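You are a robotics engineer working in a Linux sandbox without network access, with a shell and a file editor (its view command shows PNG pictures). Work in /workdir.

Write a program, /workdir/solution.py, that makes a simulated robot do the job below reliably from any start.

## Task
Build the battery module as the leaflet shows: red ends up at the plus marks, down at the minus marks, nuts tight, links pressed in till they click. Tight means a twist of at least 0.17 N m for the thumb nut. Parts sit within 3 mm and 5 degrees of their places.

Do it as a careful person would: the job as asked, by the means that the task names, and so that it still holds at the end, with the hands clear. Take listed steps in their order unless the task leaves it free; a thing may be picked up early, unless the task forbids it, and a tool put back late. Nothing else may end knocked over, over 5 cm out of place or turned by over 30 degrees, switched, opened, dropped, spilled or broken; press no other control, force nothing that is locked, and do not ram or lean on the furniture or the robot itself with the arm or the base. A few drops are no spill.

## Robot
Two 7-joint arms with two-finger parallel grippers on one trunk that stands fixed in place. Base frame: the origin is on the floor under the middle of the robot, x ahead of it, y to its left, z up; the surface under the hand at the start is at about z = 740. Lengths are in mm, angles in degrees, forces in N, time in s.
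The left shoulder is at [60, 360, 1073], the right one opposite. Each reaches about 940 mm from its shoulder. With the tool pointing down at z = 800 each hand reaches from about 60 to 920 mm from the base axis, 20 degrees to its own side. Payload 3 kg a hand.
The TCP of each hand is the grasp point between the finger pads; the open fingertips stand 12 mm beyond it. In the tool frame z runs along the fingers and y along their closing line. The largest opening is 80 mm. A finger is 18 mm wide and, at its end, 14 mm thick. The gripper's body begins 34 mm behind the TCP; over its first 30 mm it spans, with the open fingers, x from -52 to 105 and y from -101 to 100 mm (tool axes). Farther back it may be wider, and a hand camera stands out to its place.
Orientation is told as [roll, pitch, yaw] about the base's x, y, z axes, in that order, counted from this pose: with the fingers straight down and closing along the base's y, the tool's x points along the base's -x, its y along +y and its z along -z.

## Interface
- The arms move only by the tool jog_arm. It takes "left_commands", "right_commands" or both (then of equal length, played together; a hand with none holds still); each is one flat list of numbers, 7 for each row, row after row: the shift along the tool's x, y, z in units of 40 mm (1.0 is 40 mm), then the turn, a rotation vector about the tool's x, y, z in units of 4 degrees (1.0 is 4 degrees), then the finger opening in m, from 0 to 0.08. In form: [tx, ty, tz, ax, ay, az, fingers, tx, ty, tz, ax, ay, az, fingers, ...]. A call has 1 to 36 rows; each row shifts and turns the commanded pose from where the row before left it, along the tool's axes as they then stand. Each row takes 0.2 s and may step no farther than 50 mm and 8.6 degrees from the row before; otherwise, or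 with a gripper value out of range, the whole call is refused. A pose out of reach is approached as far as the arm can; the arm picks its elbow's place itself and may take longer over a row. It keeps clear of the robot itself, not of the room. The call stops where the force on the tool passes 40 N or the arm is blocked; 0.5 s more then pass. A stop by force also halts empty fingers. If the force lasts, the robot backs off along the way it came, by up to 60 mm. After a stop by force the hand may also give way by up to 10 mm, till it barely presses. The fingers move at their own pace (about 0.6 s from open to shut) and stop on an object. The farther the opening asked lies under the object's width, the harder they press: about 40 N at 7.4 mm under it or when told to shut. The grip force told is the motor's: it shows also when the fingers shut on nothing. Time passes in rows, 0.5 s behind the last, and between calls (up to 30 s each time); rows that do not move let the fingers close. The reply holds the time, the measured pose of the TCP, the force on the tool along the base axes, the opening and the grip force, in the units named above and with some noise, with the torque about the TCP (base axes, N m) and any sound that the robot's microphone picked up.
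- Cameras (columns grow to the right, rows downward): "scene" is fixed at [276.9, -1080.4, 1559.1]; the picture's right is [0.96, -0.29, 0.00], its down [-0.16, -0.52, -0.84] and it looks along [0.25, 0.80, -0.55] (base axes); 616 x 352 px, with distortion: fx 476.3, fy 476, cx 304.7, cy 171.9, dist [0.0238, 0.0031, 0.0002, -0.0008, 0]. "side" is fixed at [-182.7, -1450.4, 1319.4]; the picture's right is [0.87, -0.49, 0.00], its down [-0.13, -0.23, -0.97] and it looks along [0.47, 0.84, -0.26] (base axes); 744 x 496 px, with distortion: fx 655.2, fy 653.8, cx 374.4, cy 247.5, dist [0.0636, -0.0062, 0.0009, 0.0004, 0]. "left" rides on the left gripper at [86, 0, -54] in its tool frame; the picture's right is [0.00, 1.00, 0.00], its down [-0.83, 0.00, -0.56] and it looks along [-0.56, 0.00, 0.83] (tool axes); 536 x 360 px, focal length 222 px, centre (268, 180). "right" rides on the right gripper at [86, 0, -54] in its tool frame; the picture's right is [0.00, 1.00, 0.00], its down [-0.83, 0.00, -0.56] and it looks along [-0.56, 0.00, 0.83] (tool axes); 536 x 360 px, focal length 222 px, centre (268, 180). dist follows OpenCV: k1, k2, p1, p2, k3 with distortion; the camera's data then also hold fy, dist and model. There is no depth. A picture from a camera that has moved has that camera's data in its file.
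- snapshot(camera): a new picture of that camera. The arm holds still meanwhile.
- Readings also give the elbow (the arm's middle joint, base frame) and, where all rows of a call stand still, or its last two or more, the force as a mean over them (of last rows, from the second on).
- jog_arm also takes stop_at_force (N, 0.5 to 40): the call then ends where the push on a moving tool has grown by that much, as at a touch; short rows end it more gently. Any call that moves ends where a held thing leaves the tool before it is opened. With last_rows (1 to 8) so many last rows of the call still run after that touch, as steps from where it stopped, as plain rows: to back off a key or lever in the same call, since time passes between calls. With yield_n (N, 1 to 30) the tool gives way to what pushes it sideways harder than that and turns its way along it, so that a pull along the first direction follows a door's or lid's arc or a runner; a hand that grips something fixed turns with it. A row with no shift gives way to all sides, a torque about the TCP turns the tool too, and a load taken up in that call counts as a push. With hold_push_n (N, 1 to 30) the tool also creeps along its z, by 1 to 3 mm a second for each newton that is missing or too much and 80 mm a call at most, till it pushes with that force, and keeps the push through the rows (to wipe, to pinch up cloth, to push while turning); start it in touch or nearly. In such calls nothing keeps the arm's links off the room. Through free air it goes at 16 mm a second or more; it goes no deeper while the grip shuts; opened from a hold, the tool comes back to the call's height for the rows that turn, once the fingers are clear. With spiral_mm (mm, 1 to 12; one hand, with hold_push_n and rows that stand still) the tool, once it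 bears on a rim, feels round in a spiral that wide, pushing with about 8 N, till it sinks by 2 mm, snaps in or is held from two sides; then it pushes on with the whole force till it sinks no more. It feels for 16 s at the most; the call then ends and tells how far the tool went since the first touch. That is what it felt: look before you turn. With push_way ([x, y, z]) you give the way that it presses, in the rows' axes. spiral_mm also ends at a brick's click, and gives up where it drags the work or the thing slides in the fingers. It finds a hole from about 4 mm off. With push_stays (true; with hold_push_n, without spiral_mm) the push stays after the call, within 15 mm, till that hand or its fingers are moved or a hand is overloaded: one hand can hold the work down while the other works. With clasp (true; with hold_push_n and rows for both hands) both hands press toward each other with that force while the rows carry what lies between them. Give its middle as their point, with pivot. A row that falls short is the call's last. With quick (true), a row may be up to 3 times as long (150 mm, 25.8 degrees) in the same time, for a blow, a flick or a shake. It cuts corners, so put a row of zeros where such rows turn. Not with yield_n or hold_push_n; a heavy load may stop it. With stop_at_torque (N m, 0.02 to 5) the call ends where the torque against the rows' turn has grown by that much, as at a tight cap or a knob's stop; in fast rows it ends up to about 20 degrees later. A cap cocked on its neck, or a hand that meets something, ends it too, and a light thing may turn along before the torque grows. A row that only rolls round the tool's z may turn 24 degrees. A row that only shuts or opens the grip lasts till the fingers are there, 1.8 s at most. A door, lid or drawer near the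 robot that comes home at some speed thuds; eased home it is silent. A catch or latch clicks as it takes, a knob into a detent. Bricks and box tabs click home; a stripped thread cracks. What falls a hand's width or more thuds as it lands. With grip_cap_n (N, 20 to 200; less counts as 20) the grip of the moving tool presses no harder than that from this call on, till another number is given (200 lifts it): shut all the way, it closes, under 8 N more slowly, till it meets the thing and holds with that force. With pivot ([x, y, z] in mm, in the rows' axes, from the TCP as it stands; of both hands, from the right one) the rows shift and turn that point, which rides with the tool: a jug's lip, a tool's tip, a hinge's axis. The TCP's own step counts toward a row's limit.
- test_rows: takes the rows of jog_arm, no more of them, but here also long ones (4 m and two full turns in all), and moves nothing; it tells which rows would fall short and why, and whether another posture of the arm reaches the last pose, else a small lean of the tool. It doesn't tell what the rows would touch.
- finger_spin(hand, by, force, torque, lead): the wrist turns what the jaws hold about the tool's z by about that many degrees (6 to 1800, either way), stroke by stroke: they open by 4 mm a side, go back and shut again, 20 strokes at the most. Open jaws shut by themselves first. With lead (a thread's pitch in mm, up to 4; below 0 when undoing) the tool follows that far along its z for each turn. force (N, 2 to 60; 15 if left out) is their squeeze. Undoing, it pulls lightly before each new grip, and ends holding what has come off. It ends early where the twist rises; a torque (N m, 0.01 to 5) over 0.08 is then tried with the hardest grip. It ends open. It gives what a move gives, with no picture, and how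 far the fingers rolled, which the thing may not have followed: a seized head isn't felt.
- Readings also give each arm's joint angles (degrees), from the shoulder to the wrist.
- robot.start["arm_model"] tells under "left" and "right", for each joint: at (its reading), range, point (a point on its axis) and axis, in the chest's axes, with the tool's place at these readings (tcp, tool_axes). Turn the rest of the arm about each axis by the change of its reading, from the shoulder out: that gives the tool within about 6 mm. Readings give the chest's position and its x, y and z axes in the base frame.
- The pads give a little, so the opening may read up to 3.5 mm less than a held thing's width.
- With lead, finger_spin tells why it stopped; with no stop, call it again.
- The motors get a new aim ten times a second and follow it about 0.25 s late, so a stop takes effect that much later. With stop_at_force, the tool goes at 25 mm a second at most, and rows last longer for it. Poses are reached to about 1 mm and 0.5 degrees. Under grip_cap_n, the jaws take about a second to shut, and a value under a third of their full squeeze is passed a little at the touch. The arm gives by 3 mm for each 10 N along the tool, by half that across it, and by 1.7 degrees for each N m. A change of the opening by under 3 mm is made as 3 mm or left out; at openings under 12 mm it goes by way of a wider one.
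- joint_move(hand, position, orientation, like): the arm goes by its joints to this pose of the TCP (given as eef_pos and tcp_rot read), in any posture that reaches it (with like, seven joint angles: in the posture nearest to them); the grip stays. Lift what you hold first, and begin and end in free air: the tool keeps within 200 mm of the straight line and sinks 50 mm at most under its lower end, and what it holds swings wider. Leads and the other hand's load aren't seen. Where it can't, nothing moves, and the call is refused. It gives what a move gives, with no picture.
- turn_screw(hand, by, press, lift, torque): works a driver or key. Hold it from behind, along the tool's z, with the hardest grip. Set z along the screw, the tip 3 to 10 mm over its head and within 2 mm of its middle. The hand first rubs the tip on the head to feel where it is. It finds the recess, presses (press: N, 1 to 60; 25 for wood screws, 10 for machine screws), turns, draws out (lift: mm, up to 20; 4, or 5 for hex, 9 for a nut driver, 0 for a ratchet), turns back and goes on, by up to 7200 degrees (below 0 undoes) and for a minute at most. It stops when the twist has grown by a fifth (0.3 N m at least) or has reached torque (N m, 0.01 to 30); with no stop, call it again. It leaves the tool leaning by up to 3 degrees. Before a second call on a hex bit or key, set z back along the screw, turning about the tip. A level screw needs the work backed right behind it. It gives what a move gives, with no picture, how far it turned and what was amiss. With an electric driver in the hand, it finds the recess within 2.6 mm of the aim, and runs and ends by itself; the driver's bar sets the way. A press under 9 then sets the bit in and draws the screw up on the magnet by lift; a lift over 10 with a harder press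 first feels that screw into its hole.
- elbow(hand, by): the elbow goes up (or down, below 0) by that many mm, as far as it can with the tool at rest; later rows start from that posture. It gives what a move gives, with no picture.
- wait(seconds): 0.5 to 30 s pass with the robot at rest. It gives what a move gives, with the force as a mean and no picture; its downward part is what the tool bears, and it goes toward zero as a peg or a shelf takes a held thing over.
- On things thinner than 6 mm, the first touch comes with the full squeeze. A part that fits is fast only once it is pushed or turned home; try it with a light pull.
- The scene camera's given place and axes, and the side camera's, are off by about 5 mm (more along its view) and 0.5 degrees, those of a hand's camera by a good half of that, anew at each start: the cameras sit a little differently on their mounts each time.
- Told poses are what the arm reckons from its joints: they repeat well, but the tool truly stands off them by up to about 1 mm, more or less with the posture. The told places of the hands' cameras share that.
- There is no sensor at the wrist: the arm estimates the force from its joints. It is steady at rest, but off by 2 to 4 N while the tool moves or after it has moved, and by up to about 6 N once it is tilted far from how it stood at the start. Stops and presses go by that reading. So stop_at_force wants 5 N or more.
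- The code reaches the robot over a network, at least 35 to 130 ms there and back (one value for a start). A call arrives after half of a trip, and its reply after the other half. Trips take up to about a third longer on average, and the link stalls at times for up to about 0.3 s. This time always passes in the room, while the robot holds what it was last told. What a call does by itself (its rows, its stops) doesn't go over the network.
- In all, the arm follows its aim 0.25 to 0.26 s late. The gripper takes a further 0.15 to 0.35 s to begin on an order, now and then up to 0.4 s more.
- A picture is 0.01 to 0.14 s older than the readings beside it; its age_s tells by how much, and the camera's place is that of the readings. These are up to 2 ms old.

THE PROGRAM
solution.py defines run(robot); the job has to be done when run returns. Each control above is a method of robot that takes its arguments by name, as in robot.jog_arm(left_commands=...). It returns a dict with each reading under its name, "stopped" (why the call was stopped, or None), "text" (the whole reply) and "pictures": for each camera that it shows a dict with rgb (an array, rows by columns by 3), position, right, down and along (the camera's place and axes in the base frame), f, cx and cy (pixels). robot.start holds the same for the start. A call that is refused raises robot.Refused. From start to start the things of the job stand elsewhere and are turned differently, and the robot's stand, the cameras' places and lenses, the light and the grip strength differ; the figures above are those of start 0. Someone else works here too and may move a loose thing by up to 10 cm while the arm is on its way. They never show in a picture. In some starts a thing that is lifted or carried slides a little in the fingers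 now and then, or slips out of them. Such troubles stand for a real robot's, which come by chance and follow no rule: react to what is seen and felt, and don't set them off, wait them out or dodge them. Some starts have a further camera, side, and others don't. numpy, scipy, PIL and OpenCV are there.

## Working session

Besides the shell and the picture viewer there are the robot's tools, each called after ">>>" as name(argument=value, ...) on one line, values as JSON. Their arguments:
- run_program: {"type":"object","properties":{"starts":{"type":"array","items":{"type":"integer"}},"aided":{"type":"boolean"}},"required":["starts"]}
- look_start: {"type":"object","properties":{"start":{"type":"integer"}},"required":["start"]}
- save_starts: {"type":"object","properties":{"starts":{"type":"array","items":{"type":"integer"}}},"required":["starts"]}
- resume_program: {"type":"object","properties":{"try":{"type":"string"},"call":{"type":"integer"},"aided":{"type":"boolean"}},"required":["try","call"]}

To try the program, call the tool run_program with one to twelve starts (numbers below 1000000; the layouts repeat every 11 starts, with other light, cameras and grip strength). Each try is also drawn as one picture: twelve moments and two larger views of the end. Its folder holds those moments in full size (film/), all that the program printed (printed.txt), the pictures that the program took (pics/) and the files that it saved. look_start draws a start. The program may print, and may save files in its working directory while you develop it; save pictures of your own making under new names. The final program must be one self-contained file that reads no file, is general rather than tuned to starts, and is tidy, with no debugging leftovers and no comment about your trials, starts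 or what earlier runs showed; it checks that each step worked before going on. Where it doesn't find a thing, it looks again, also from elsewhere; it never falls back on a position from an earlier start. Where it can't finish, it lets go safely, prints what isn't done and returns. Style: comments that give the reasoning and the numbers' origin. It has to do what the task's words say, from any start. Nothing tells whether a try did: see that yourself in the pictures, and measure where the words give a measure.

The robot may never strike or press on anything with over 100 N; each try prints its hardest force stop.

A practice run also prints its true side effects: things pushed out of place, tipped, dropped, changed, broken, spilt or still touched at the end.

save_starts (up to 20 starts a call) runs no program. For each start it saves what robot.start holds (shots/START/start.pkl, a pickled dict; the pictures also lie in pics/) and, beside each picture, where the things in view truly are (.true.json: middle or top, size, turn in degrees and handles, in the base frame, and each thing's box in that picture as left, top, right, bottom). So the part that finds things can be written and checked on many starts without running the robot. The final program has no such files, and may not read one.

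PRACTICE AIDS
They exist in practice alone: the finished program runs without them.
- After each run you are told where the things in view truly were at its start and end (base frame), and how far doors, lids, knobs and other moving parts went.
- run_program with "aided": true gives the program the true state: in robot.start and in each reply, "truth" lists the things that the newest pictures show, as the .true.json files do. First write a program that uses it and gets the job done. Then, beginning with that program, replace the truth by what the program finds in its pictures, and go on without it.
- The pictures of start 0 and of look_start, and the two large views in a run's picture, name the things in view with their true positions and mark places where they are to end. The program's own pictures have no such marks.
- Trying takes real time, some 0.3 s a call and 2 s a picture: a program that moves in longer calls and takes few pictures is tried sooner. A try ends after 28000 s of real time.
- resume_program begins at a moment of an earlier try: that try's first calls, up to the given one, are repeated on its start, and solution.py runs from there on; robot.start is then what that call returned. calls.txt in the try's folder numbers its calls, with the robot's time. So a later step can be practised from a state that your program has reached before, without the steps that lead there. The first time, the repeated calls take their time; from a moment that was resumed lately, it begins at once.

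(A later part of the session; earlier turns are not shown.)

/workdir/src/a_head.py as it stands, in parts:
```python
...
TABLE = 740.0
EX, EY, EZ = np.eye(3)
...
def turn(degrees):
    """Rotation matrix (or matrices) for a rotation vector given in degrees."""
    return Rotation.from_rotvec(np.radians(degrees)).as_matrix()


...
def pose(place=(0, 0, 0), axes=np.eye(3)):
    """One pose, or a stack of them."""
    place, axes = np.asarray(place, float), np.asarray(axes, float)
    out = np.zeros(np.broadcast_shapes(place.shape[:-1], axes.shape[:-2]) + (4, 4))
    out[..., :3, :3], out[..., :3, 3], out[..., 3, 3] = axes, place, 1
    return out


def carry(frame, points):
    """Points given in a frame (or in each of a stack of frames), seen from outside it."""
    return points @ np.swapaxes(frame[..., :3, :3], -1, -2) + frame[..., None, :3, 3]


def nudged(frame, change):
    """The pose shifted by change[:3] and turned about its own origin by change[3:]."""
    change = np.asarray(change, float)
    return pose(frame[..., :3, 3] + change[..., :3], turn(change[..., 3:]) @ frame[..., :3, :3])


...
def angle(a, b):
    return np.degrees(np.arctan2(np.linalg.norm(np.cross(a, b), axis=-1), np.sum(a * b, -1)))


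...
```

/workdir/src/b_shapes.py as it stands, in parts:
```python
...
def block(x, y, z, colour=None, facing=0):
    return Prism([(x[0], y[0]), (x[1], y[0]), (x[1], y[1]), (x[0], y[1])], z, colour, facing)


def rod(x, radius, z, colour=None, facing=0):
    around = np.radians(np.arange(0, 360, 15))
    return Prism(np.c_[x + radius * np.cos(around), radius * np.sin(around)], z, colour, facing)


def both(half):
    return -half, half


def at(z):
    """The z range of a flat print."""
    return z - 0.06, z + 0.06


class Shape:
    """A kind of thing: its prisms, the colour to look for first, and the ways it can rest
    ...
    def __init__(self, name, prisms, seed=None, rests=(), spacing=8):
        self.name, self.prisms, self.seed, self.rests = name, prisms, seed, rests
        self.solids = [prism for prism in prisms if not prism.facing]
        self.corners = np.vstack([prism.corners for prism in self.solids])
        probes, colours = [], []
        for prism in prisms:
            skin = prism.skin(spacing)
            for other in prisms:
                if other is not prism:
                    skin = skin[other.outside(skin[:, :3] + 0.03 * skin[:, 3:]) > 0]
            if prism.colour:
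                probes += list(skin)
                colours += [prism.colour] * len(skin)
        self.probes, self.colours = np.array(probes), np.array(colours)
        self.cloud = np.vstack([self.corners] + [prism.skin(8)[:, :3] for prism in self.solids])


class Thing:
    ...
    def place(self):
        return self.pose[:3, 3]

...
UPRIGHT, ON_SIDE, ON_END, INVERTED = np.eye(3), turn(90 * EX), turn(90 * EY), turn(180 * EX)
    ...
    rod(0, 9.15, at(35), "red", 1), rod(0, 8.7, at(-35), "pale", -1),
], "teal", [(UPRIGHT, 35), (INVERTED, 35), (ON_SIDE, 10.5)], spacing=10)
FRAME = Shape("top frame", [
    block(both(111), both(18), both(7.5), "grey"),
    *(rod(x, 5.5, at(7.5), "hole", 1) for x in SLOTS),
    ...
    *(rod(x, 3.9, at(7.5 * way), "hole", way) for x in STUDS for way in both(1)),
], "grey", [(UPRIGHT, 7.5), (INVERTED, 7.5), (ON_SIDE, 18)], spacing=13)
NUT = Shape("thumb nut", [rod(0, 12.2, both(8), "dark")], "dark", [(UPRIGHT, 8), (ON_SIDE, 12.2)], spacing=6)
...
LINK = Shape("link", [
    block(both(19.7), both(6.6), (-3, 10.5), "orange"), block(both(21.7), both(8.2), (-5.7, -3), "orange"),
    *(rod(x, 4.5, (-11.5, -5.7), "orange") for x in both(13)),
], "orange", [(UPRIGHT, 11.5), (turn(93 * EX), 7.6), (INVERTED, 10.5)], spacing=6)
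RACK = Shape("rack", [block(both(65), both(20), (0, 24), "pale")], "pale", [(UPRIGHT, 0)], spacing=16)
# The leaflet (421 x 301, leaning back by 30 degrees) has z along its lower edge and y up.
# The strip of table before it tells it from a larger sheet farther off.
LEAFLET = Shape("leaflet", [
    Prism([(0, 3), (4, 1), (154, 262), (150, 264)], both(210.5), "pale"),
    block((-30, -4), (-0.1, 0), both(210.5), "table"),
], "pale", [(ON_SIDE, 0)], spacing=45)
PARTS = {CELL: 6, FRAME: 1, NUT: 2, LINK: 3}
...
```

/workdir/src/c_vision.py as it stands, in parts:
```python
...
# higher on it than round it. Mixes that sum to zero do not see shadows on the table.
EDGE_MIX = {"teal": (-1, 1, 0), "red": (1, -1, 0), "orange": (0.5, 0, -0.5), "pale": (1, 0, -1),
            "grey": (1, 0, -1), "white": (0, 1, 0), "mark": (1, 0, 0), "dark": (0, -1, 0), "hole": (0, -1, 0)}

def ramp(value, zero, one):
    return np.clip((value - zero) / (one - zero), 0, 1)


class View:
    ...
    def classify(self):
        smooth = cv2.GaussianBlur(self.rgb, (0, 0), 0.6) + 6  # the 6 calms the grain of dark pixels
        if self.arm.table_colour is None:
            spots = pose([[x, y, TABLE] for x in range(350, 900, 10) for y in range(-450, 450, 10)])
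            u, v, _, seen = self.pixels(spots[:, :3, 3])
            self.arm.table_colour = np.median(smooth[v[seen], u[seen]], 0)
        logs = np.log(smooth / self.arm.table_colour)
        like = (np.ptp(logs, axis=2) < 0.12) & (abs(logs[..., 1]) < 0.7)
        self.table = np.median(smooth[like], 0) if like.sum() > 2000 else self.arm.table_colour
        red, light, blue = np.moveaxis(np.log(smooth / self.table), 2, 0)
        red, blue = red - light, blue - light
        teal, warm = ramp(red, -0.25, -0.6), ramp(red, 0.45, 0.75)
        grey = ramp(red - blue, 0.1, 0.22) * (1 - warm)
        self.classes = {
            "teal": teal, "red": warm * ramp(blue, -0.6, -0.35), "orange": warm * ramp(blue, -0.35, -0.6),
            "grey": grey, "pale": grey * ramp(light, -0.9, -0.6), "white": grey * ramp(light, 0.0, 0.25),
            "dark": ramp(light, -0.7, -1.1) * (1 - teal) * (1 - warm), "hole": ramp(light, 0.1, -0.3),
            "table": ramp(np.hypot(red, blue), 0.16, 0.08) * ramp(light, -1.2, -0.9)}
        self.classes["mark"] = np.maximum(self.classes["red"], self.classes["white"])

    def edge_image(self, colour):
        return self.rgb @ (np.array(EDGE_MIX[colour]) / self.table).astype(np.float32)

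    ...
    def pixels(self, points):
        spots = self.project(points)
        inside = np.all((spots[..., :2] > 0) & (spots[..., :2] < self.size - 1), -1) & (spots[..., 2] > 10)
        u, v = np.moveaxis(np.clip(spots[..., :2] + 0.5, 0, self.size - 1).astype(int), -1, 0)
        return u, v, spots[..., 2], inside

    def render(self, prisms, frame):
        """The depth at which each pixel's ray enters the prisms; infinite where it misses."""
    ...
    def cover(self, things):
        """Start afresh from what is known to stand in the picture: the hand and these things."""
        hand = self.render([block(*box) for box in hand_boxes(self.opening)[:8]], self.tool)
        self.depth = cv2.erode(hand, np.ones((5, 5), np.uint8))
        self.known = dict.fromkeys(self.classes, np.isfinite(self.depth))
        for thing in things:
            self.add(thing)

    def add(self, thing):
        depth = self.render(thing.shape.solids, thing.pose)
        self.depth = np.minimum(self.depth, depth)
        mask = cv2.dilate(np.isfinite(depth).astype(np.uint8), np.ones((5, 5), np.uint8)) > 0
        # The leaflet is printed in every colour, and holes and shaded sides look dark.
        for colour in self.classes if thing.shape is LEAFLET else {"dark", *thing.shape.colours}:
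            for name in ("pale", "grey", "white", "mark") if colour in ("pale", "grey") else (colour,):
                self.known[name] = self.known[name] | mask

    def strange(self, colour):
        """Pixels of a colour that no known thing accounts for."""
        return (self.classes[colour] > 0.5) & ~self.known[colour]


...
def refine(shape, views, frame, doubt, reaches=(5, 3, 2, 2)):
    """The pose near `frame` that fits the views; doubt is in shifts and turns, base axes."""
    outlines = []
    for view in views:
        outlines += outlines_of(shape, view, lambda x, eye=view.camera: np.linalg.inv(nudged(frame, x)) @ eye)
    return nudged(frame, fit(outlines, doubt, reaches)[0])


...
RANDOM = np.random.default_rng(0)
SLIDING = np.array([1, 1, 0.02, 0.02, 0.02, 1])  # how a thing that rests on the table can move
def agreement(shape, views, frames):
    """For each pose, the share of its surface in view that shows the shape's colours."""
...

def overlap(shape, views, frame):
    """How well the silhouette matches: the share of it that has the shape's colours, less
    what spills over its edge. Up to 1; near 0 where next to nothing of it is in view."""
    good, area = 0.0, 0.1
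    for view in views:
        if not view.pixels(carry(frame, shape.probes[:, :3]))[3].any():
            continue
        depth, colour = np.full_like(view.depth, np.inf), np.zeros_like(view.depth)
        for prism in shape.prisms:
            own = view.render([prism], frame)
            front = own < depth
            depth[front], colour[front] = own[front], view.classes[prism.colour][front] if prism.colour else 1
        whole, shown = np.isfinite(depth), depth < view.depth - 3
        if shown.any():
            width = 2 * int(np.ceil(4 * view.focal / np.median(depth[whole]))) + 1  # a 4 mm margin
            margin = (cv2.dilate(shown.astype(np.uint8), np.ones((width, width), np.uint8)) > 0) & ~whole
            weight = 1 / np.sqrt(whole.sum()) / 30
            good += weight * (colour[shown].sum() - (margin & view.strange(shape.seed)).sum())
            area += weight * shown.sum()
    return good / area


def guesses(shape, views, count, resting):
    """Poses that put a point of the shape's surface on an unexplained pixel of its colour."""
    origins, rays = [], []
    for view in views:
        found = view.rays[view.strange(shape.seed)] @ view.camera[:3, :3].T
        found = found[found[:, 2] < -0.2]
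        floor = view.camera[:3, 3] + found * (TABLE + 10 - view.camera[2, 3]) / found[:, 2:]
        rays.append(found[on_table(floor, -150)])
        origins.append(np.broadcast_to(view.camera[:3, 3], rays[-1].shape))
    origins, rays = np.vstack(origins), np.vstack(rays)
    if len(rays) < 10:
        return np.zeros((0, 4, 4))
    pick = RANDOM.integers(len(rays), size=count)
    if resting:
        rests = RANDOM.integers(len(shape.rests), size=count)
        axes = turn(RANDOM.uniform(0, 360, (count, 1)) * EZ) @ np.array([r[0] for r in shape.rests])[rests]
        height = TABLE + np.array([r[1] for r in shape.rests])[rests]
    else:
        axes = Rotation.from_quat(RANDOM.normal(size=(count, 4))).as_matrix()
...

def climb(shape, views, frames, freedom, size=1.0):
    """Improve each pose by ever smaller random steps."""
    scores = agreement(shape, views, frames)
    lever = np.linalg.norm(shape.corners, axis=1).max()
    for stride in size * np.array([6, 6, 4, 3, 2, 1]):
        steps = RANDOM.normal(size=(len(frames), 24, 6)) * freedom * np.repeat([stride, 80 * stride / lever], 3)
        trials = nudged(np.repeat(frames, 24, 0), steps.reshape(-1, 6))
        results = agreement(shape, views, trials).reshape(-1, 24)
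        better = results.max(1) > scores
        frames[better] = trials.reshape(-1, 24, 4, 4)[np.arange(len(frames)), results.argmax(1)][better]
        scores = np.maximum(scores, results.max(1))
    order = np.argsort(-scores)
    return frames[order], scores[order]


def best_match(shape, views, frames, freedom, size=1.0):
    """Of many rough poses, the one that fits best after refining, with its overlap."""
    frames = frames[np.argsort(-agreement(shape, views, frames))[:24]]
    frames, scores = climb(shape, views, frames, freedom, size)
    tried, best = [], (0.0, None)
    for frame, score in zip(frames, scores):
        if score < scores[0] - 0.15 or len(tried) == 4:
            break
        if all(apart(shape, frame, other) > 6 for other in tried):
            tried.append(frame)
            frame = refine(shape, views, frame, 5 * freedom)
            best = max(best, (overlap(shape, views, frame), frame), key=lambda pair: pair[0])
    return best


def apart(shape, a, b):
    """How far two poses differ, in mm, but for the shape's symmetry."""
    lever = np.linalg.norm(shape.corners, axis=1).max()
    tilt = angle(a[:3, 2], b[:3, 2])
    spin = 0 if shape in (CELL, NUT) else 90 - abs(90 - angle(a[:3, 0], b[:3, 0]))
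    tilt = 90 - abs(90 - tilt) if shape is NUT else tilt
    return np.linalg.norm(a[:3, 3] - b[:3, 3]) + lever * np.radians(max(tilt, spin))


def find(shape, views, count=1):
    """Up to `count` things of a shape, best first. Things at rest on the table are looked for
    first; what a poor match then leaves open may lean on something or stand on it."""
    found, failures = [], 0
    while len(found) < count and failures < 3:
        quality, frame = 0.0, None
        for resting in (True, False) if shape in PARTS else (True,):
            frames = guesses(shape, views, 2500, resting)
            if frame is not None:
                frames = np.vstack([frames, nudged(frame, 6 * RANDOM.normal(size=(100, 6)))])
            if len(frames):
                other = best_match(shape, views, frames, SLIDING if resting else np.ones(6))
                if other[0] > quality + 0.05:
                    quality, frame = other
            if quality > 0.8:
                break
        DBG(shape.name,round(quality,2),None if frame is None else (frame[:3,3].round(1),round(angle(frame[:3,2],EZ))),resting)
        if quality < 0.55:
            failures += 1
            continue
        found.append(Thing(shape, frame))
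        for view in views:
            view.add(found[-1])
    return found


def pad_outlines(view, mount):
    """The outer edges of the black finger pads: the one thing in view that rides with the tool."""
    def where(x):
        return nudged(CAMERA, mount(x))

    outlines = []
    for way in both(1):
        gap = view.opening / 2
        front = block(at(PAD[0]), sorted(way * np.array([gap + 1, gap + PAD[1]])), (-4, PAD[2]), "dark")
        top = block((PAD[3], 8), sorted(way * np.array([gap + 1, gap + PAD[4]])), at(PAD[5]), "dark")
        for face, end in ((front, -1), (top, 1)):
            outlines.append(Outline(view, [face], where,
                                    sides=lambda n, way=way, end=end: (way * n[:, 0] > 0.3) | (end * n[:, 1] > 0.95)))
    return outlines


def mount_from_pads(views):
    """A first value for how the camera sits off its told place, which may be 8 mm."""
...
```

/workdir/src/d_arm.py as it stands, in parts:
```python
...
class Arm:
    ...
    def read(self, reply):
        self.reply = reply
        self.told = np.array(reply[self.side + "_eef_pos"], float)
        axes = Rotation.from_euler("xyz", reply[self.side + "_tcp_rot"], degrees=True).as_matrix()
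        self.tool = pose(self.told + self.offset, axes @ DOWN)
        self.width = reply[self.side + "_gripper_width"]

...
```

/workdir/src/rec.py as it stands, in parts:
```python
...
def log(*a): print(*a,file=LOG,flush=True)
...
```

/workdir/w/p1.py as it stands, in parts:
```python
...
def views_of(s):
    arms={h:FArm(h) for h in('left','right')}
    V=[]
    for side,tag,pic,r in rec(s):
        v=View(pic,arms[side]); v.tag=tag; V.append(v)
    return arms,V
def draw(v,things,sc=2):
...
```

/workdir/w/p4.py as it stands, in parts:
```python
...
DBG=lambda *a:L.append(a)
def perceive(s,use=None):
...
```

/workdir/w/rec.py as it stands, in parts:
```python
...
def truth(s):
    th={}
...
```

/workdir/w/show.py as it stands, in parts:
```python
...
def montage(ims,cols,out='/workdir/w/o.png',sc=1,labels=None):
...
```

```bash
cd /workdir && python3 - <<'EOF'
p='src/c_vision.py'; s=open(p).read()
a=s.index("def overlap("); b=s.index("def climb(")
s=s[:a]+'''def overlap(shape, views, frame):
    """How well the silhouette matches: the share of it that has the shape's colours, less the
    share of a 4 mm margin that has them too. Up to 1; near 0 where little of it is in view."""
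    good, area = 0.0, 0.15
    for view in views:
        if not view.pixels(carry(frame, shape.probes[:, :3]))[3].any():
            continue
        depth, colour = np.full_like(view.depth, np.inf), np.zeros_like(view.depth)
        for prism in shape.prisms:
            own = view.render([prism], frame)
            front = own < depth
            depth[front], colour[front] = own[front], view.classes[prism.colour][front] if prism.colour else 1
        whole, shown = np.isfinite(depth), depth < view.depth - 3
        if shown.any():
            scale = view.focal / np.median(depth[whole])  # px per mm
            width = 2 * int(np.ceil(4 * scale)) + 1
            margin = (cv2.dilate(shown.astype(np.uint8), np.ones((width, width), np.uint8)) > 0) & ~whole
            weight = scale * shown.sum() / max(whole.sum(), shape.area * scale ** 2 / 3)
            spill = (margin & view.strange(shape.seed)).sum() / max(margin.sum(), 1)
            good += weight * (colour[shown].mean() - spill)
            area += weight
    return good / area


def blobs(shape, view):
    """The rays through each unexplained patch of the shape's colour that suits its size."""
    count, labels, stats, middles = cv2.connectedComponentsWithStats(view.strange(shape.seed).astype(np.uint8))
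    camera = view.camera
    for k in np.flatnonzero(stats[1:, cv2.CC_STAT_AREA] > 12) + 1:
        ray = camera[:3, :3] @ view.rays[int(middles[k, 1]), int(middles[k, 0])]
        depth = (TABLE + 15 - camera[2, 3]) / min(ray[2], -0.01)
        area = stats[k, cv2.CC_STAT_AREA] * (depth / view.focal) ** 2
        if shape is LEAFLET:
            fits = stats[k, cv2.CC_STAT_AREA] > 3000
        else:
            fits = 100 < area < 5 * shape.area and on_table(camera[:3, 3] + depth * ray, -120)
        if fits:
            yield camera[:3, 3], view.rays[labels == k] @ camera[:3, :3].T


def guesses(shape, views, count, resting):
    """Poses that put a point of the shape's surface on an unexplained pixel of its colour."""
    patches = [patch for view in views for patch in blobs(shape, view)]
    if not patches:
        return np.zeros((0, 4, 4))
    each = count // len(patches) + 1
    count = each * len(patches)
    origins = np.repeat([origin for origin, _ in patches], each, 0)
    rays = np.vstack([RANDOM.choice(rays, each) for _, rays in patches])
    if resting:
        rests = RANDOM.integers(len(shape.rests), size=count)
        yaws = RANDOM.uniform(*both(40 if shape is LEAFLET else 180), (count, 1))  # it faces the robot
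        axes = turn(yaws * EZ) @ np.array([axes for axes, _ in shape.rests])[rests]
        height = TABLE + np.array([height for _, height in shape.rests])[rests]
    else:
        axes = Rotation.from_quat(RANDOM.normal(size=(count, 4))).as_matrix()
        height = TABLE - (shape.corners @ axes[:, 2].T).min(0) + 100 * RANDOM.random(count) ** 3
    anchors = np.einsum("nij,nj->ni", axes, RANDOM.choice(shape.anchors, count))
    reach = (height + anchors[:, 2] - origins[:, 2]) / np.minimum(rays[:, 2], -0.01)
    frames = pose(origins + rays * reach[:, None] - anchors, axes)
    return frames[on_table(frames[:, :3, 3]) & (reach > 0)]


def on_table(points, margin=0):
    """The table between its front edge, the wall at its left and the stock at its back."""
    x, y = points[..., 0], points[..., 1]
    return (x > 260 + margin) & (x < 1060 - margin) & (y > -680 + margin) & (y < 620 - margin)


'''+s[b:]
s=s.replace('''        if quality < 0.55:
            failures += 1
            continue
        found.append(Thing(shape, frame))
        for view in views:
            view.add(found[-1])
''','''        if quality > 0.5:
            found.append(Thing(shape, frame))
            for view in views:
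                view.add(found[-1])
        else:
            failures += 1
''')
s=s.replace('''            "dark": ramp(light, -0.7, -1.1) * (1 - teal) * (1 - warm), "hole"''','''            "warm": ramp(red - blue, 0.5, 0.9),
            "dark": ramp(light, -0.7, -1.1) * ramp(red - blue, 0.04, 0.16) * (1 - warm), "hole"''')
s=s.replace('"orange": (0.5, 0, -0.5)','"warm": (0.5, 0, -0.5)')
s=s.replace('{"dark", *thing.shape.colours}','{"dark", thing.shape.seed, *thing.shape.colours}')
open(p,'w').write(s)
p='src/b_shapes.py'; s=open(p).read()
s=s.replace('10.5), "orange")','10.5), "warm")').replace('-3), "orange")','-3), "warm")').replace('-5.7), "orange")','-5.7), "warm")')
s=s.replace('''        self.cloud = np''','''        self.anchors = self.probes[np.isin(self.colours, (seed, "mark", "warm")), :3]
        self.area = np.prod(np.sort(np.ptp(self.corners, axis=0))[1:])
        self.cloud = np''')
open(p,'w').write(s)
EOF
export OMP_NUM_THREADS=1 OPENBLAS_NUM_THREADS=1; (python3 w/p4.py 0 1 2 3 4 > w/l1.txt 2>&1 & python3 w/p4.py 5 6 7 8 9 10 > w/l2.txt 2>&1; wait); cat w/l1.txt w/l2.txt | cut -c1-170 | sed 's/array//g'
```

```text
start 0 holder [ 721.84 -102.25  740.38] [([ 720.52, -100.62,  739.74]), ([720.29, -99.8 , 739.89])] [0 1 0 1 0 1] 2.4
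   leaflet 1 / 1 1.2 s  [869. -54. 740.] 2  q ['0.64']
   top frame 1 / 1 3.5 s  [192.9 t107 y-130]  q ['0.87F']
   rack 0 / 2 1.7 s   q ['0.27', '0.28', '0.28']
   cell 6 / 6 5.1 s  [0.9 t0] [0.9 t0] [0.7 t1] [4.8 t-0] [4.9 t-1] [4.9 t-0]  q ['0.81', '0.8', '0.79F', '0.64F', '0.64F', '0.57F']
   link 3 / 3 2.6 s  [0.7 t2 y-0] [0.4 t1 y-0] [0.2 t1 y-1]  q ['0.92', '0.91', '0.88']
   thumb nut 2 / 2 1.8 s  [4.2 t91] [4.2 t89]  q ['0.58F', '0.53F']
start 1 holder [670.52  48.15 740.8 ] [([670.08,  49.39, 739.75]), ([670.19,  49.58, 740.07])] [0 1 0 1 0 1] 2.4
   leaflet 1 / 1 1.2 s  [778. -53. 740.] -6  q ['0.73']
   top frame 1 / 1 3.3 s  [245.3 t11 y-83]  q ['0.78F']
   rack 2 / 2 1.1 s  [590. 285. 740.] -90 [687.  -3. 740.] 90  q ['0.65', '0.61']
   cell 6 / 6 5.0 s  [0.2 t0] [0.4 t0] [0.3 t0] [5.2 t-0] [4.8 t-1] [1.2 t-0]  q ['0.83', '0.82', '0.74F', '0.62F', '0.58F', '0.52F']
   link 3 / 3 2.4 s  [0.5 t1 y0] [4.2 t88 y180] [0.5 t180 y-0]  q ['0.92', '0.82', '0.88']
   thumb nut 0 / 2 2.3 s   q ['0.29F', '0.31F', '0.29F']
start 2 holder [720.78  49.06 740.2 ] [([719.68,  50.26, 739.87]), ([719.93,  49.43, 739.43])] [0 1 0 1 0 1] 2.4
   leaflet 1 / 1 1.3 s  [838. -36. 740.] 11  q ['0.7']
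   top frame 1 / 1 1.7 s  [230.4 t90 y76]  q ['0.86']
   rack 2 / 2 1.2 s  [640. 286. 740.] -90 [750. 285. 740.] 90  q ['0.61', '0.58']
   cell 6 / 6 5.5 s  [0.4 t1] [0.4 t0] [0.4 t1] [5.0 t-1] [5.0 t-0] [5.0 t-0]  q ['0.83', '0.82', '0.79F', '0.71F', '0.66F', '0.65F']
   link 3 / 3 2.6 s  [1.2 t1 y0] [4.3 t88 y-1] [4.9 t-92 y-1]  q ['0.89', '0.86', '0.81']
   thumb nut 0 / 2 2.6 s   q ['0.28F', '0.27F', '0.27F']
start 3 holder [772.85  -0.59 739.65] [([771.18,  -0.03, 739.66]), ([770.8 ,  -0.32, 740.28])] [0 1 0 1 0 1] 2.5
   leaflet 1 / 1 1.2 s  [936.   5. 740.] 13  q ['0.62']
   top frame 1 / 1 1.6 s  [225.2 t90 y-165]  q ['0.88']
   rack 2 / 2 1.2 s  [553.  72. 740.] 77 [801. 235. 740.] -90  q ['0.55', '0.54']
   cell 6 / 6 5.3 s  [1.9 t0] [0.9 t0] [2.5 t0] [5.3 t-0] [5.5 t-1] [4.8 t-0]  q ['0.81', '0.8', '0.79F', '0.69F', '0.66F', '0.53F']
   link 3 / 3 2.6 s  [1.9 t1 y-2] [2.7 t1 y-0] [1.6 t1 y-0]  q ['0.89', '0.9', '0.89']
   thumb nut 0 / 2 2.3 s   q ['0.24F', '0.23F', '0.24F']
start 4 holder [670.98   1.12 740.17] [([669.15,   0.22, 740.08]), ([669.8 ,  -0.03, 740.14])] [0 1 0 1 0 1] 2.5
   leaflet 1 / 1 1.3 s  [823.  35. 740.] 9  q ['0.64']
   top frame 1 / 1 3.4 s  [170.8 t4 y-140]  q ['0.88F']
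   rack 2 / 2 1.1 s  [589. 235. 740.] 90 [863. 233. 740.] -172  q ['0.62', '0.68']
   cell 6 / 6 4.6 s  [0.5 t0] [0.5 t0] [0.8 t0] [5.3 t-0] [4.9 t-1] [5.0 t-0]  q ['0.85', '0.85', '0.82', '0.63F', '0.61F', '0.54F']
   link 3 / 3 2.4 s  [0.7 t0 y0] [0.9 t1 y1] [473.6 t179 y-6]  q ['0.93', '0.88', '0.87']
   thumb nut 0 / 2 2.5 s   q ['0.29F', '0.29F', '0.29F']
start 5 holder [770.83  48.41 739.67] [([769.38,  49.27, 739.75]), ([770.12,  50.37, 740.43])] [0 1 0 1 0 1] 2.5
   leaflet 1 / 1 1.2 s  [944.  75. 740.] -14  q ['0.62']
   top frame 1 / 1 8.0 s  [145.1 t90 y-42]  q ['0.42F', '0.38F', '0.82']
   rack 1 / 2 2.0 s  [690. 285. 740.] 90  q ['0.67', '0.0', '0.0', '0.0']
   cell 6 / 6 5.4 s  [0.7 t0] [0.5 t0] [0.5 t0] [5.1 t-0] [5.1 t-1] [4.8 t-1]  q ['0.84', '0.82', '0.77F', '0.67F', '0.6F', '0.58F']
   link 3 / 3 2.5 s  [0.7 t1 y-0] [1.7 t2 y2] [0.8 t1 y2]  q ['0.91', '0.9', '0.89']
   thumb nut 0 / 2 2.4 s   q ['0.24F', '0.24F', '0.26F']
start 6 holder [669.62 -99.95 739.85] [([670.16, -99.38, 739.88]), ([670.13, -99.93, 739.97])] [0 1 0 1 0 1] 2.4
   leaflet 1 / 1 2.5 s  [ 745. -297.  740.] 40  q ['0.5', '0.53']
   top frame 1 / 1 1.6 s  [118.2 t90 y-167]  q ['0.84']
   rack 0 / 2 1.7 s   q ['0.13', '0.13', '0.13']
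   cell 6 / 6 5.4 s  [0.4 t0] [0.5 t1] [0.7 t1] [4.9 t-0] [4.9 t-0] [4.5 t-0]  q ['0.85', '0.8', '0.78F', '0.61F', '0.6F', '0.57F']
   link 3 / 3 2.6 s  [0.5 t1 y-0] [1.1 t2 y1] [1.2 t1 y1]  q ['0.92', '0.88', '0.9']
   thumb nut 2 / 2 1.7 s  [4.1 t91] [4.2 t90]  q ['0.67F', '0.64F']
start 7 holder [ 670.37 -100.55  740.51] [([669.89, -99.17, 740.13]), ([669.78, -99.77, 739.85])] [0 1 0 1 0 1] 2.5
   leaflet 1 / 1 1.2 s  [841. -97. 740.] 8  q ['0.67']
   top frame 1 / 1 1.6 s  [197.5 t90 y-7]  q ['0.86']
   rack 0 / 2 1.5 s   q ['0.25', '0.32', '0.3']
   cell 6 / 6 5.4 s  [0.8 t1] [0.8 t0] [0.8 t0] [4.8 t-1] [4.7 t-0] [4.6 t-0]  q ['0.83', '0.81', '0.79F', '0.59F', '0.55F', '0.53F']
   link 3 / 3 2.5 s  [0.6 t1 y0] [1.1 t1 y-0] [4.7 t87 y0]  q ['0.91', '0.89', '0.86']
   thumb nut 2 / 2 1.7 s  [4.6 t89] [363.5 t63]  q ['0.61F', '0.85F']
start 8 holder [772.44  -0.76 739.77] [([770.73,   0.07, 740.25]), ([769.95,   0.27, 739.38])] [0 1 0 1 0 1] 2.4
   leaflet 1 / 1 1.2 s  [914. -54. 740.] -6  q ['0.66']
   top frame 1 / 1 1.7 s  [172.2 t90 y159]  q ['0.9']
   rack 2 / 2 1.5 s  [690. 235. 740.] 90 [800. 235. 740.] 90  q ['0.61', '0.07', '0.59']
   cell 6 / 6 6.8 s  [0.3 t1] [0.8 t0] [1.7 t1] [5.0 t-0] [4.8 t-0] [4.9 t-0]  q ['0.8F', '0.77F', '0.77F', '0.72F', '0.69F', '0.68F']
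   link 3 / 3 2.5 s  [2.1 t1 y2] [1.0 t2 y-0] [1.2 t2 y1]  q ['0.89', '0.89', '0.86']
   thumb nut 0 / 2 2.7 s   q ['0.29F', '0.32F', '0.27F']
start 9 holder [669.69   0.98 739.92] [([669.84,   1.49, 739.44]), ([670.  ,   0.65, 740.8 ])] [0 1 0 1 0 1] 2.5
   leaflet 1 / 1 1.2 s  [826. -68. 740.] -8  q ['0.67']
   top frame 1 / 1 3.5 s  [181.3 t175 y165]  q ['0.9F']
   rack 2 / 2 1.2 s  [590. 236. 740.] 90 [491. -59. 740.] -77  q ['0.64', '0.51']
   cell 6 / 6 5.0 s  [0.7 t0] [1.3 t1] [4.8 t-0] [5.0 t-0] [0.7 t0] [4.8 t-0]  q ['0.86', '0.85', '0.63F', '0.61F', '0.7F', '0.54F']
   link 3 / 3 2.2 s  [2.0 t1 y-0] [0.8 t1 y1] [3.3 t88 y-179]  q ['0.9', '0.92', '0.88']
   thumb nut 0 / 2 2.3 s   q ['0.24F', '0.25F', '0.25F']
start 10 holder [770.58  49.77 740.2 ] [([769.64,  49.75, 740.2 ]), ([770.05,  50.7 , 739.94])] [0 1 0 1 0 1] 2.3
   leaflet 1 / 1 1.1 s  [901.  48. 740.] -14  q ['0.63']
   top frame 1 / 1 1.5 s  [248.5 t90 y-47]  q ['0.89']
   rack 2 / 2 1.0 s  [1046.  254.  740.] -10 [690. 286. 740.] -90  q ['0.62', '0.59']
   cell 6 / 6 5.4 s  [0.7 t1] [0.9 t1] [0.9 t0] [4.9 t-0] [4.8 t-0] [4.9 t-0]  q ['0.8', '0.79F', '0.79F', '0.66F', '0.59F', '0.56F']
   link 3 / 3 2.1 s  [3.5 t88 y-179] [4.0 t88 y180] [1.1 t1 y-0]  q ['0.87', '0.85', '0.87']
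   thumb nut 1 / 2 3.1 s  [4.2 t89]  q ['0.68F', '0.3F', '0.18F', '0.19F']
```

```bash
cd /workdir && cat > w/p5.py <<'EOF'
exec(open('/workdir/w/p2.py').read().split('out=[]')[0])
for s in (1,2,3,4,5,8,9):
    arms,V=views_of(s)
    for a in arms.values(): a.mount=mount_from_pads([v for v in V if v.arm is a][:2])
    for x in [t for t in truth(s) if 'nut' in t['name']][:1]:
        H=pose(x['centre'])
        for v in V[-7:-3]:
            v.cover([]); d=v.render([rod(0,10.5,both(6.5))],H); m=d<v.depth
            if m.sum()>30:
                l=np.log((cv2.GaussianBlur(v.rgb,(0,0),.6)+6)/v.table)
                ring=(cv2.dilate(m.astype(np.uint8),np.ones((15,15)))>0)&~(cv2.dilate(m.astype(np.uint8),np.ones((7,7)))>0)
                print(s,'light',np.percentile(l[m][:,1],[10,50,90,97]),'rb',np.percentile((l[m][:,0]-l[m][:,2]),[10,50,90]),'ring',np.percentile(l[ring][:,1],[3,10,50]))
EOF
python3 w/p5.py
```

```text
1 light [-2.11 -1.67 -1.34 -1.07] rb [-0.08  0.32  0.41] ring [-0.28 -0.26 -0.15]
1 light [-2.36 -0.99 -0.9  -0.88] rb [-0.01  0.37  0.38] ring [-0.77 -0.56 -0.22]
1 light [-2.43 -1.   -0.89 -0.79] rb [-0.01  0.39  0.41] ring [-0.68 -0.49 -0.11]
1 light [-2.65 -1.7  -1.22 -0.7 ] rb [-0.06  0.36  0.44] ring [-0.6  -0.41 -0.18]
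2 light [-2.78 -2.11 -1.55 -1.08] rb [-0.27  0.14  0.39] ring [-0.45 -0.37 -0.21]
2 light [-2.11 -1.68 -1.56 -1.42] rb [-0.06  0.31  0.42] ring [-0.36 -0.27 -0.14]
2 light [-2.67 -1.84 -1.66 -1.43] rb [-0.15  0.3   0.42] ring [-0.97 -0.55 -0.14]
3 light [-2.17 -1.56 -0.65 -0.55] rb [-0.25 -0.05  0.26] ring [-2.01 -1.61 -0.23]
3 light [-2.42 -1.16 -1.03 -0.66] rb [-0.01  0.35  0.4 ] ring [-0.98 -0.74 -0.14]
3 light [-1.75 -1.21 -0.98 -0.67] rb [0.11 0.35 0.39] ring [-0.69 -0.54 -0.11]
3 light [-2.4 -1.8 -1.2 -0.8] rb [-0.17  0.31  0.44] ring [-0.81 -0.58 -0.32]
4 light [-2.78 -2.28 -1.28 -0.76] rb [-0.2   0.21  0.42] ring [-0.62 -0.53 -0.36]
4 light [-2.22 -1.54 -1.42 -1.09] rb [0.03 0.33 0.4 ] ring [-0.52 -0.43 -0.17]
4 light [-2.75 -1.77 -1.58 -1.01] rb [-0.11  0.31  0.41] ring [-0.88 -0.63 -0.12]
5 light [-2.81 -1.94 -1.34 -1.03] rb [-0.18  0.27  0.42] ring [-0.45 -0.4  -0.25]
5 light [-2.12 -1.63 -1.56 -1.28] rb [-0.04  0.37  0.39] ring [-0.33 -0.29 -0.17]
5 light [-2.74 -1.84 -1.64 -1.14] rb [-0.15  0.35  0.41] ring [-0.78 -0.48 -0.22]
8 light [-2.93 -2.27 -1.87 -1.59] rb [0.03 0.32 0.41] ring [-0.56 -0.45 -0.25]
8 light [-2.42 -1.7  -1.63 -1.61] rb [0.11 0.41 0.45] ring [-0.51 -0.38 -0.17]
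8 light [-2.81 -1.76 -1.59 -0.82] rb [0.03 0.36 0.44] ring [-0.65 -0.38 -0.11]
9 light [-2.24 -1.53 -1.45 -1.32] rb [-0.08  0.35  0.4 ] ring [-0.37 -0.29 -0.17]
9 light [-2.19 -1.33 -1.23 -1.21] rb [0.08 0.37 0.4 ] ring [-0.65 -0.53 -0.12]
```

```bash
cd /workdir && python3 - <<'EOF'
p='src/c_vision.py'; s=open(p).read()
a=s.index("        self.classes = {"); b=s.index("    def edge_image")
s=s[:a]+'''        # A nut's top is a dark grey; its sides mirror the table, but far darker than a shadow.
        dark = np.maximum(ramp(light, -1.1, -1.6), grey * ramp(light, -0.5, -0.8))
        self.classes = {
            "teal": teal, "red": warm * ramp(blue, -0.6, -0.35), "orange": warm * ramp(blue, -0.35, -0.6),
            "warm": ramp(red - blue, 0.5, 0.9), "pale": grey * ramp(light, -0.9, -0.6),
            "white": grey * ramp(light, -0.15, 0.1), "dark": dark * (1 - teal) * (1 - warm),
            "hole": ramp(light, 0.1, -0.3), "table": ramp(np.hypot(red, blue), 0.16, 0.08) * ramp(light, -1.2, -0.9)}
        self.classes["mark"] = np.maximum(self.classes["red"], grey * ramp(light, 0.1, 0.3))

'''+s[b:]
s=s.replace('''"grey": (1, 0, -1), ''','')
s=s.replace('''("pale", "grey", "white", "mark") if colour in ("pale", "grey") else''','''("pale", "white") if colour in ("pale", "white") else''')
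a=s.index("def climb("); b=s.index("def apart(")
s=s[:a]+'''def climb(shape, views, frames, freedom):
    """Improve each pose by ever smaller random steps."""
    scores = agreement(shape, views, frames)
    for stride in np.geomspace(max(5, shape.lever / 8), 1, 5 + int(shape.lever / 60)):
        steps = RANDOM.normal(size=(len(frames), 24, 6)) * freedom * np.repeat([stride, 80 * stride / shape.lever], 3)
        trials = nudged(np.repeat(frames, 24, 0), steps.reshape(-1, 6))
        results = agreement(shape, views, trials).reshape(-1, 24)
        better = results.max(1) > scores
        frames[better] = trials.reshape(-1, 24, 4, 4)[np.arange(len(frames)), results.argmax(1)][better]
        scores = np.maximum(scores, results.max(1))
    order = np.argsort(-scores)
    return frames[order], scores[order]


def best_match(shape, views, frames, freedom):
    """Of many rough poses, the one that fits best after refining: (overlap, pose)."""
    tried, best = [], (0.0, None)
    if len(frames):
        frames = frames[np.argsort(-agreement(shape, views, frames))[:16]]
        frames, scores = climb(shape, views, frames, freedom)
        for frame in frames[scores > max(0.2, scores[0] - 0.15)]:
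            if len(tried) < 3 and all(apart(shape, frame, other) > 6 for other in tried):
                tried.append(frame)
                frame = refine(shape, views, frame, 5 * freedom)
                best = max(best, (overlap(shape, views, frame), frame), key=first)
    return best


def best_rest(shape, views, place, spread=3):
    """The way of resting on the table that fits best near a place. A link's ways differ
    so little in outline that each gets a search of its own."""
    best = (0.0, None)
    for axes, height in shape.rests:
        places = np.c_[place[:2] + spread * RANDOM.normal(size=(300, 2)), np.full(300, TABLE + height)]
        frames = pose(places, turn(RANDOM.uniform(0, 360, (300, 1)) * EZ) @ axes)
        best = max(best, best_match(shape, views, frames, SLIDING), key=first)
    return best


def first(pair):
    return pair[0]


'''+s[b:]
s=s.replace('''    lever = np.linalg.norm(shape.corners, axis=1).max()
    tilt = angle''','''    tilt = angle''').replace("+ lever * np.radians","+ shape.lever * np.radians")
a=s.index("def find("); b=s.index("def pad_outlines")
s=s[:a]+'''def find(shape, views, count=1):
    """Up to `count` things of a shape, best first. A part that matches poorly at rest on the
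    table may lean on something or stand on it, so it is tried in any pose as well."""
    found, failures = [], 0
    while len(found) < count and failures < 3:
        quality, frame = best_match(shape, views, guesses(shape, views, 2500, True), SLIDING)
        q0=quality; resting=True
        if shape in PARTS:
            if frame is not None:
                quality, frame = max((quality, frame), best_rest(shape, views, frame[:3, 3]), key=first)
            if quality < 0.7:
                frames = guesses(shape, views, 4000, False)
                if frame is not None:
                    frames = np.vstack([frames, nudged(frame, 6 * RANDOM.normal(size=(100, 6)))])
                loose = best_match(shape, views, frames, np.ones(6))
                if loose[0] > quality + 0.08:
                    quality, frame = loose; resting=False
        DBG(shape.name,round(quality,2),None if frame is None else (frame[:3,3].round(1),round(angle(frame[:3,2],EZ))),resting)
        if quality > 0.45:
            found.append(Thing(shape, frame))
            for view in views:
                view.add(found[-1])
        else:
            failures += 1
    return found


'''+s[b:]
s=s.replace("key=lambda pair: pair[0]","key=first")
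open(p,'w').write(s)
p='src/b_shapes.py'; s=open(p).read()
s=s.replace('''        self.cloud = np''','''        self.lever = np.linalg.norm(self.corners, axis=1).max()
        self.cloud = np''')
s=s.replace('''block(both(111), both(18), both(7.5), "grey"),''','''block(both(111), both(18), both(7.5)),
    *(block(both(111), both(18), at(7.48 * way), "white", way) for way in both(1)),''').replace('''], "grey", [(UPRIGHT, 7.5), (INVERTED, 7.5), (ON_SIDE, 18)]''','''], "white", [(UPRIGHT, 7.5), (INVERTED, 7.5)]''')
s=s.replace("[(UPRIGHT, 35), (INVERTED, 35), (ON_SIDE, 10.5)]","[(UPRIGHT, 35), (INVERTED, 35), (INVERTED, 40), (ON_SIDE, 10.5)]")
s=s.replace('''RACK = Shape("rack", [block(both(65), both(20), (0, 24), "pale")], "pale", [(UPRIGHT, 0)], spacing=16)''','''RACK = Shape("rack", [
    block(both(65), both(20), (0, 24), "pale"), *(rod(x, 12.5, at(24), None, 1) for x in (-42, 0, 42)),
], "pale", [(UPRIGHT, 0)], spacing=14)''')
open(p,'w').write(s)
EOF
export OMP_NUM_THREADS=1 OPENBLAS_NUM_THREADS=1; (python3 w/p4.py 0 1 2 3 4 > w/l1.txt 2>&1 & python3 w/p4.py 5 7 8 9 10 6 > w/l2.txt 2>&1; wait); cat w/l1.txt w/l2.txt | cut -c1-170 | sed 's/array//g; s/holder.*//'
```

```text
start 0 
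   leaflet 1 / 1 1.2 s  [866. -83. 743.] 2  q ['0.65']
   top frame 1 / 1 2.8 s  [0.9 t180 y180]  q ['0.8']
   rack 0 / 2 1.6 s   q ['0.29', '0.29', '0.29']
   cell 6 / 6 10.0 s  [0.9 t0] [0.8 t0] [0.6 t0] [0.4 t-0] [0.6 t-0] [0.6 t-0]  q ['0.82', '0.8', '0.79', '0.69', '0.68', '0.62']
   link 3 / 3 4.7 s  [0.6 t0 y-0] [0.6 t1 y-0] [0.6 t1 y-1]  q ['0.92', '0.91', '0.88']
   thumb nut 2 / 2 1.8 s  [0.2 t0] [4.3 t90]  q ['0.77', '0.7']
start 1 
   leaflet 1 / 1 1.2 s  [778. -53. 740.] -6  q ['0.72']
   top frame 1 / 1 2.2 s  [0.5 t0 y-0]  q ['0.92']
   rack 2 / 2 1.2 s  [590. 285. 740.] 90 [ 787. -200.  740.] 88  q ['0.77', '0.79']
   cell 6 / 6 9.3 s  [0.2 t0] [0.3 t1] [0.3 t-0] [0.1 t0] [0.6 t-0] [0.1 t-1]  q ['0.83', '0.83', '0.65', '0.75', '0.63', '0.53']
   link 3 / 3 4.4 s  [0.7 t1 y-180] [0.3 t0 y0] [0.9 t1 y0]  q ['0.91', '0.92', '0.9']
   thumb nut 2 / 2 1.6 s  [0.8 t0] [0.0 t1]  q ['0.77', '0.56']
start 2 
   leaflet 1 / 1 1.2 s  [838. -36. 739.] 11  q ['0.7']
   top frame 1 / 1 2.3 s  [0.5 t0 y180]  q ['0.91']
   rack 2 / 2 1.1 s  [640. 286. 740.] -90 [750. 285. 740.] 90  q ['0.75', '0.72']
   cell 6 / 6 8.6 s  [0.2 t0] [0.1 t0] [0.3 t1] [0.6 t-0] [0.3 t-0] [0.6 t-1]  q ['0.83', '0.82', '0.79', '0.72', '0.67', '0.66']
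   link 3 / 3 4.6 s  [0.9 t1 y0] [1.2 t1 y0] [1.2 t0 y0]  q ['0.9', '0.89', '0.9']
   thumb nut 2 / 2 1.3 s  [4.3 t90] [0.1 t0]  q ['0.73', '0.71']
start 3 
   leaflet 1 / 1 1.2 s  [936.   5. 740.] 13  q ['0.63']
   top frame 1 / 1 2.4 s  [1.0 t0 y0]  q ['0.88']
   rack 2 / 2 1.1 s  [801. 235. 740.] 90 [691. 236. 740.] 90  q ['0.66', '0.62']
   cell 6 / 6 9.1 s  [2.0 t0] [0.8 t0] [2.6 t1] [0.7 t-0] [5.6 t-0] [1.0 t-0]  q ['0.81', '0.8', '0.79', '0.69', '0.66', '0.64']
   link 3 / 3 4.6 s  [1.5 t1 y-1] [1.6 t1 y-0] [2.8 t1 y-1]  q ['0.89', '0.89', '0.9']
   thumb nut 2 / 2 2.3 s  [4.5 t91] [4.4 t90]  q ['0.69', '0.67']
start 4 
   leaflet 1 / 1 1.3 s  [824.  36. 740.] 9  q ['0.64']
   top frame 1 / 1 2.6 s  [0.4 t0 y0]  q ['0.92']
   rack 2 / 2 1.2 s  [589. 235. 740.] 90 [862. 233. 740.] 8  q ['0.75', '0.71']
   cell 6 / 6 9.8 s  [0.5 t0] [0.4 t0] [0.8 t0] [0.4 t-0] [0.6 t-0] [0.4 t-0]  q ['0.85', '0.85', '0.81', '0.66', '0.64', '0.57']
   link 3 / 3 4.7 s  [1.0 t0 y-0] [1.0 t1 y1] [474.7 t179 y-95]  q ['0.94', '0.88', '0.89']
   thumb nut 0 / 2 3.2 s   q ['0.34', '0.34', '0.34']
start 5 
   leaflet 1 / 1 1.2 s  [942.  64. 740.] -14  q ['0.6']
   top frame 1 / 1 2.7 s  [0.7 t0 y-0]  q ['0.92']
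   rack 2 / 2 1.1 s  [690. 285. 740.] -90 [800. 285. 740.] -90  q ['0.8', '0.72']
   cell 6 / 6 8.5 s  [0.7 t0] [0.5 t0] [0.4 t0] [1.0 t-0] [0.9 t-0] [0.5 t-0]  q ['0.84', '0.82', '0.77', '0.77', '0.72', '0.69']
   link 3 / 3 4.6 s  [1.8 t1 y2] [0.8 t1 y2] [0.7 t1 y-0]  q ['0.9', '0.89', '0.91']
   thumb nut 2 / 2 1.3 s  [4.2 t90] [4.5 t90]  q ['0.74', '0.72']
start 7 
   leaflet 1 / 1 1.3 s  [840. -97. 741.] 8  q ['0.67']
   top frame 1 / 1 2.2 s  [1.4 t0 y0]  q ['0.89']
   rack 0 / 2 1.6 s   q ['0.29', '0.29', '0.27']
   cell 6 / 6 9.6 s  [0.7 t0] [0.7 t0] [0.9 t0] [0.4 t-1] [0.5 t-0] [1.0 t-0]  q ['0.83', '0.81', '0.79', '0.63', '0.59', '0.56']
   link 3 / 3 4.2 s  [0.6 t1 y0] [1.1 t1 y-0] [1.6 t1 y-0]  q ['0.91', '0.89', '0.89']
   thumb nut 2 / 2 2.0 s  [360.8 t7] [1.0 t1]  q ['0.86F', '0.7']
start 8 
   leaflet 1 / 1 1.2 s  [924. -59. 741.] -4  q ['0.68']
   top frame 1 / 1 2.6 s  [0.3 t0 y-0]  q ['0.88']
   rack 2 / 2 1.0 s  [690. 235. 740.] -90 [800. 235. 740.] 90  q ['0.72', '0.71']
   cell 6 / 6 8.6 s  [0.2 t0] [1.2 t0] [1.3 t1] [0.5 t-0] [0.3 t-0] [0.2 t-0]  q ['0.8', '0.78', '0.77', '0.73', '0.69', '0.69']
   link 3 / 3 4.3 s  [0.9 t1 y-0] [2.5 t2 y3] [1.0 t0 y1]  q ['0.89', '0.89', '0.86']
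   thumb nut 2 / 2 1.3 s  [0.9 t0] [1.6 t0]  q ['0.77', '0.75']
start 9 
   leaflet 1 / 1 1.3 s  [826. -68. 740.] -8  q ['0.67']
   top frame 1 / 1 2.2 s  [0.5 t0 y-0]  q ['0.89']
   rack 2 / 2 1.1 s  [590. 236. 740.] 90 [700. 236. 740.] -90  q ['0.79', '0.74']
   cell 6 / 6 8.1 s  [0.7 t0] [1.6 t0] [1.0 t-0] [1.2 t-0] [1.0 t-0] [0.6 t0]  q ['0.86', '0.85', '0.71', '0.67', '0.64', '0.71']
   link 3 / 3 4.5 s  [2.0 t1 y-0] [0.9 t1 y1] [429.8 t1 y-68]  q ['0.91', '0.92', '0.81']
   thumb nut 2 / 2 1.6 s  [4.3 t90] [4.2 t90]  q ['0.73', '0.67']
start 10 
   leaflet 1 / 1 1.3 s  [934.  91. 739.] -16  q ['0.7']
   top frame 1 / 1 2.6 s  [0.5 t0 y-1]  q ['0.92']
   rack 2 / 2 1.1 s  [690. 286. 740.] -90 [ 995. -128.  740.] 167  q ['0.72', '0.54']
   cell 6 / 6 9.4 s  [0.7 t0] [0.7 t0] [0.8 t0] [0.2 t-0] [0.5 t-0] [0.8 t-0]  q ['0.8', '0.79', '0.79', '0.68', '0.64', '0.59']
   link 3 / 3 4.5 s  [0.8 t0 y0] [1.0 t2 y-0] [0.8 t1 y1]  q ['0.91', '0.87', '0.91']
   thumb nut 2 / 2 1.4 s  [0.5 t0] [4.3 t91]  q ['0.77', '0.73']
start 6 
   leaflet 1 / 1 1.3 s  [ 729. -261.  740.] 36  q ['0.53']
   top frame 1 / 1 8.1 s  [151.8 t0 y-7]  q ['0.28', '0.49']
   rack 0 / 2 1.7 s   q ['0.29', '0.15', '0.29']
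   cell 6 / 6 9.7 s  [0.4 t0] [0.6 t0] [0.8 t0] [0.5 t-0] [0.3 t-0] [0.5 t-0]  q ['0.85', '0.81', '0.78', '0.65', '0.64', '0.61']
   link 3 / 3 4.4 s  [0.6 t2 y-0] [1.3 t1 y1] [1.1 t1 y1]  q ['0.92', '0.9', '0.88']
   thumb nut 2 / 2 1.3 s  [0.9 t1] [0.3 t0]  q ['0.78', '0.73']
```

```bash
cd /workdir && cat > w/p5.py <<'EOF'
exec(open('/workdir/w/p4.py').read().split("if __name__")[0])
ims=[]
for s in (0,4,6):
    V,things=perceive(s)
    far=[v for v in V if v.tag!='holder']
    ims+=[draw(far[k],things,1) for k in (0,1,3,4,7,8)]
montage(ims,3,sc=1.15)
EOF
python3 w/p5.py >/dev/null
```

```text
(no output)
```

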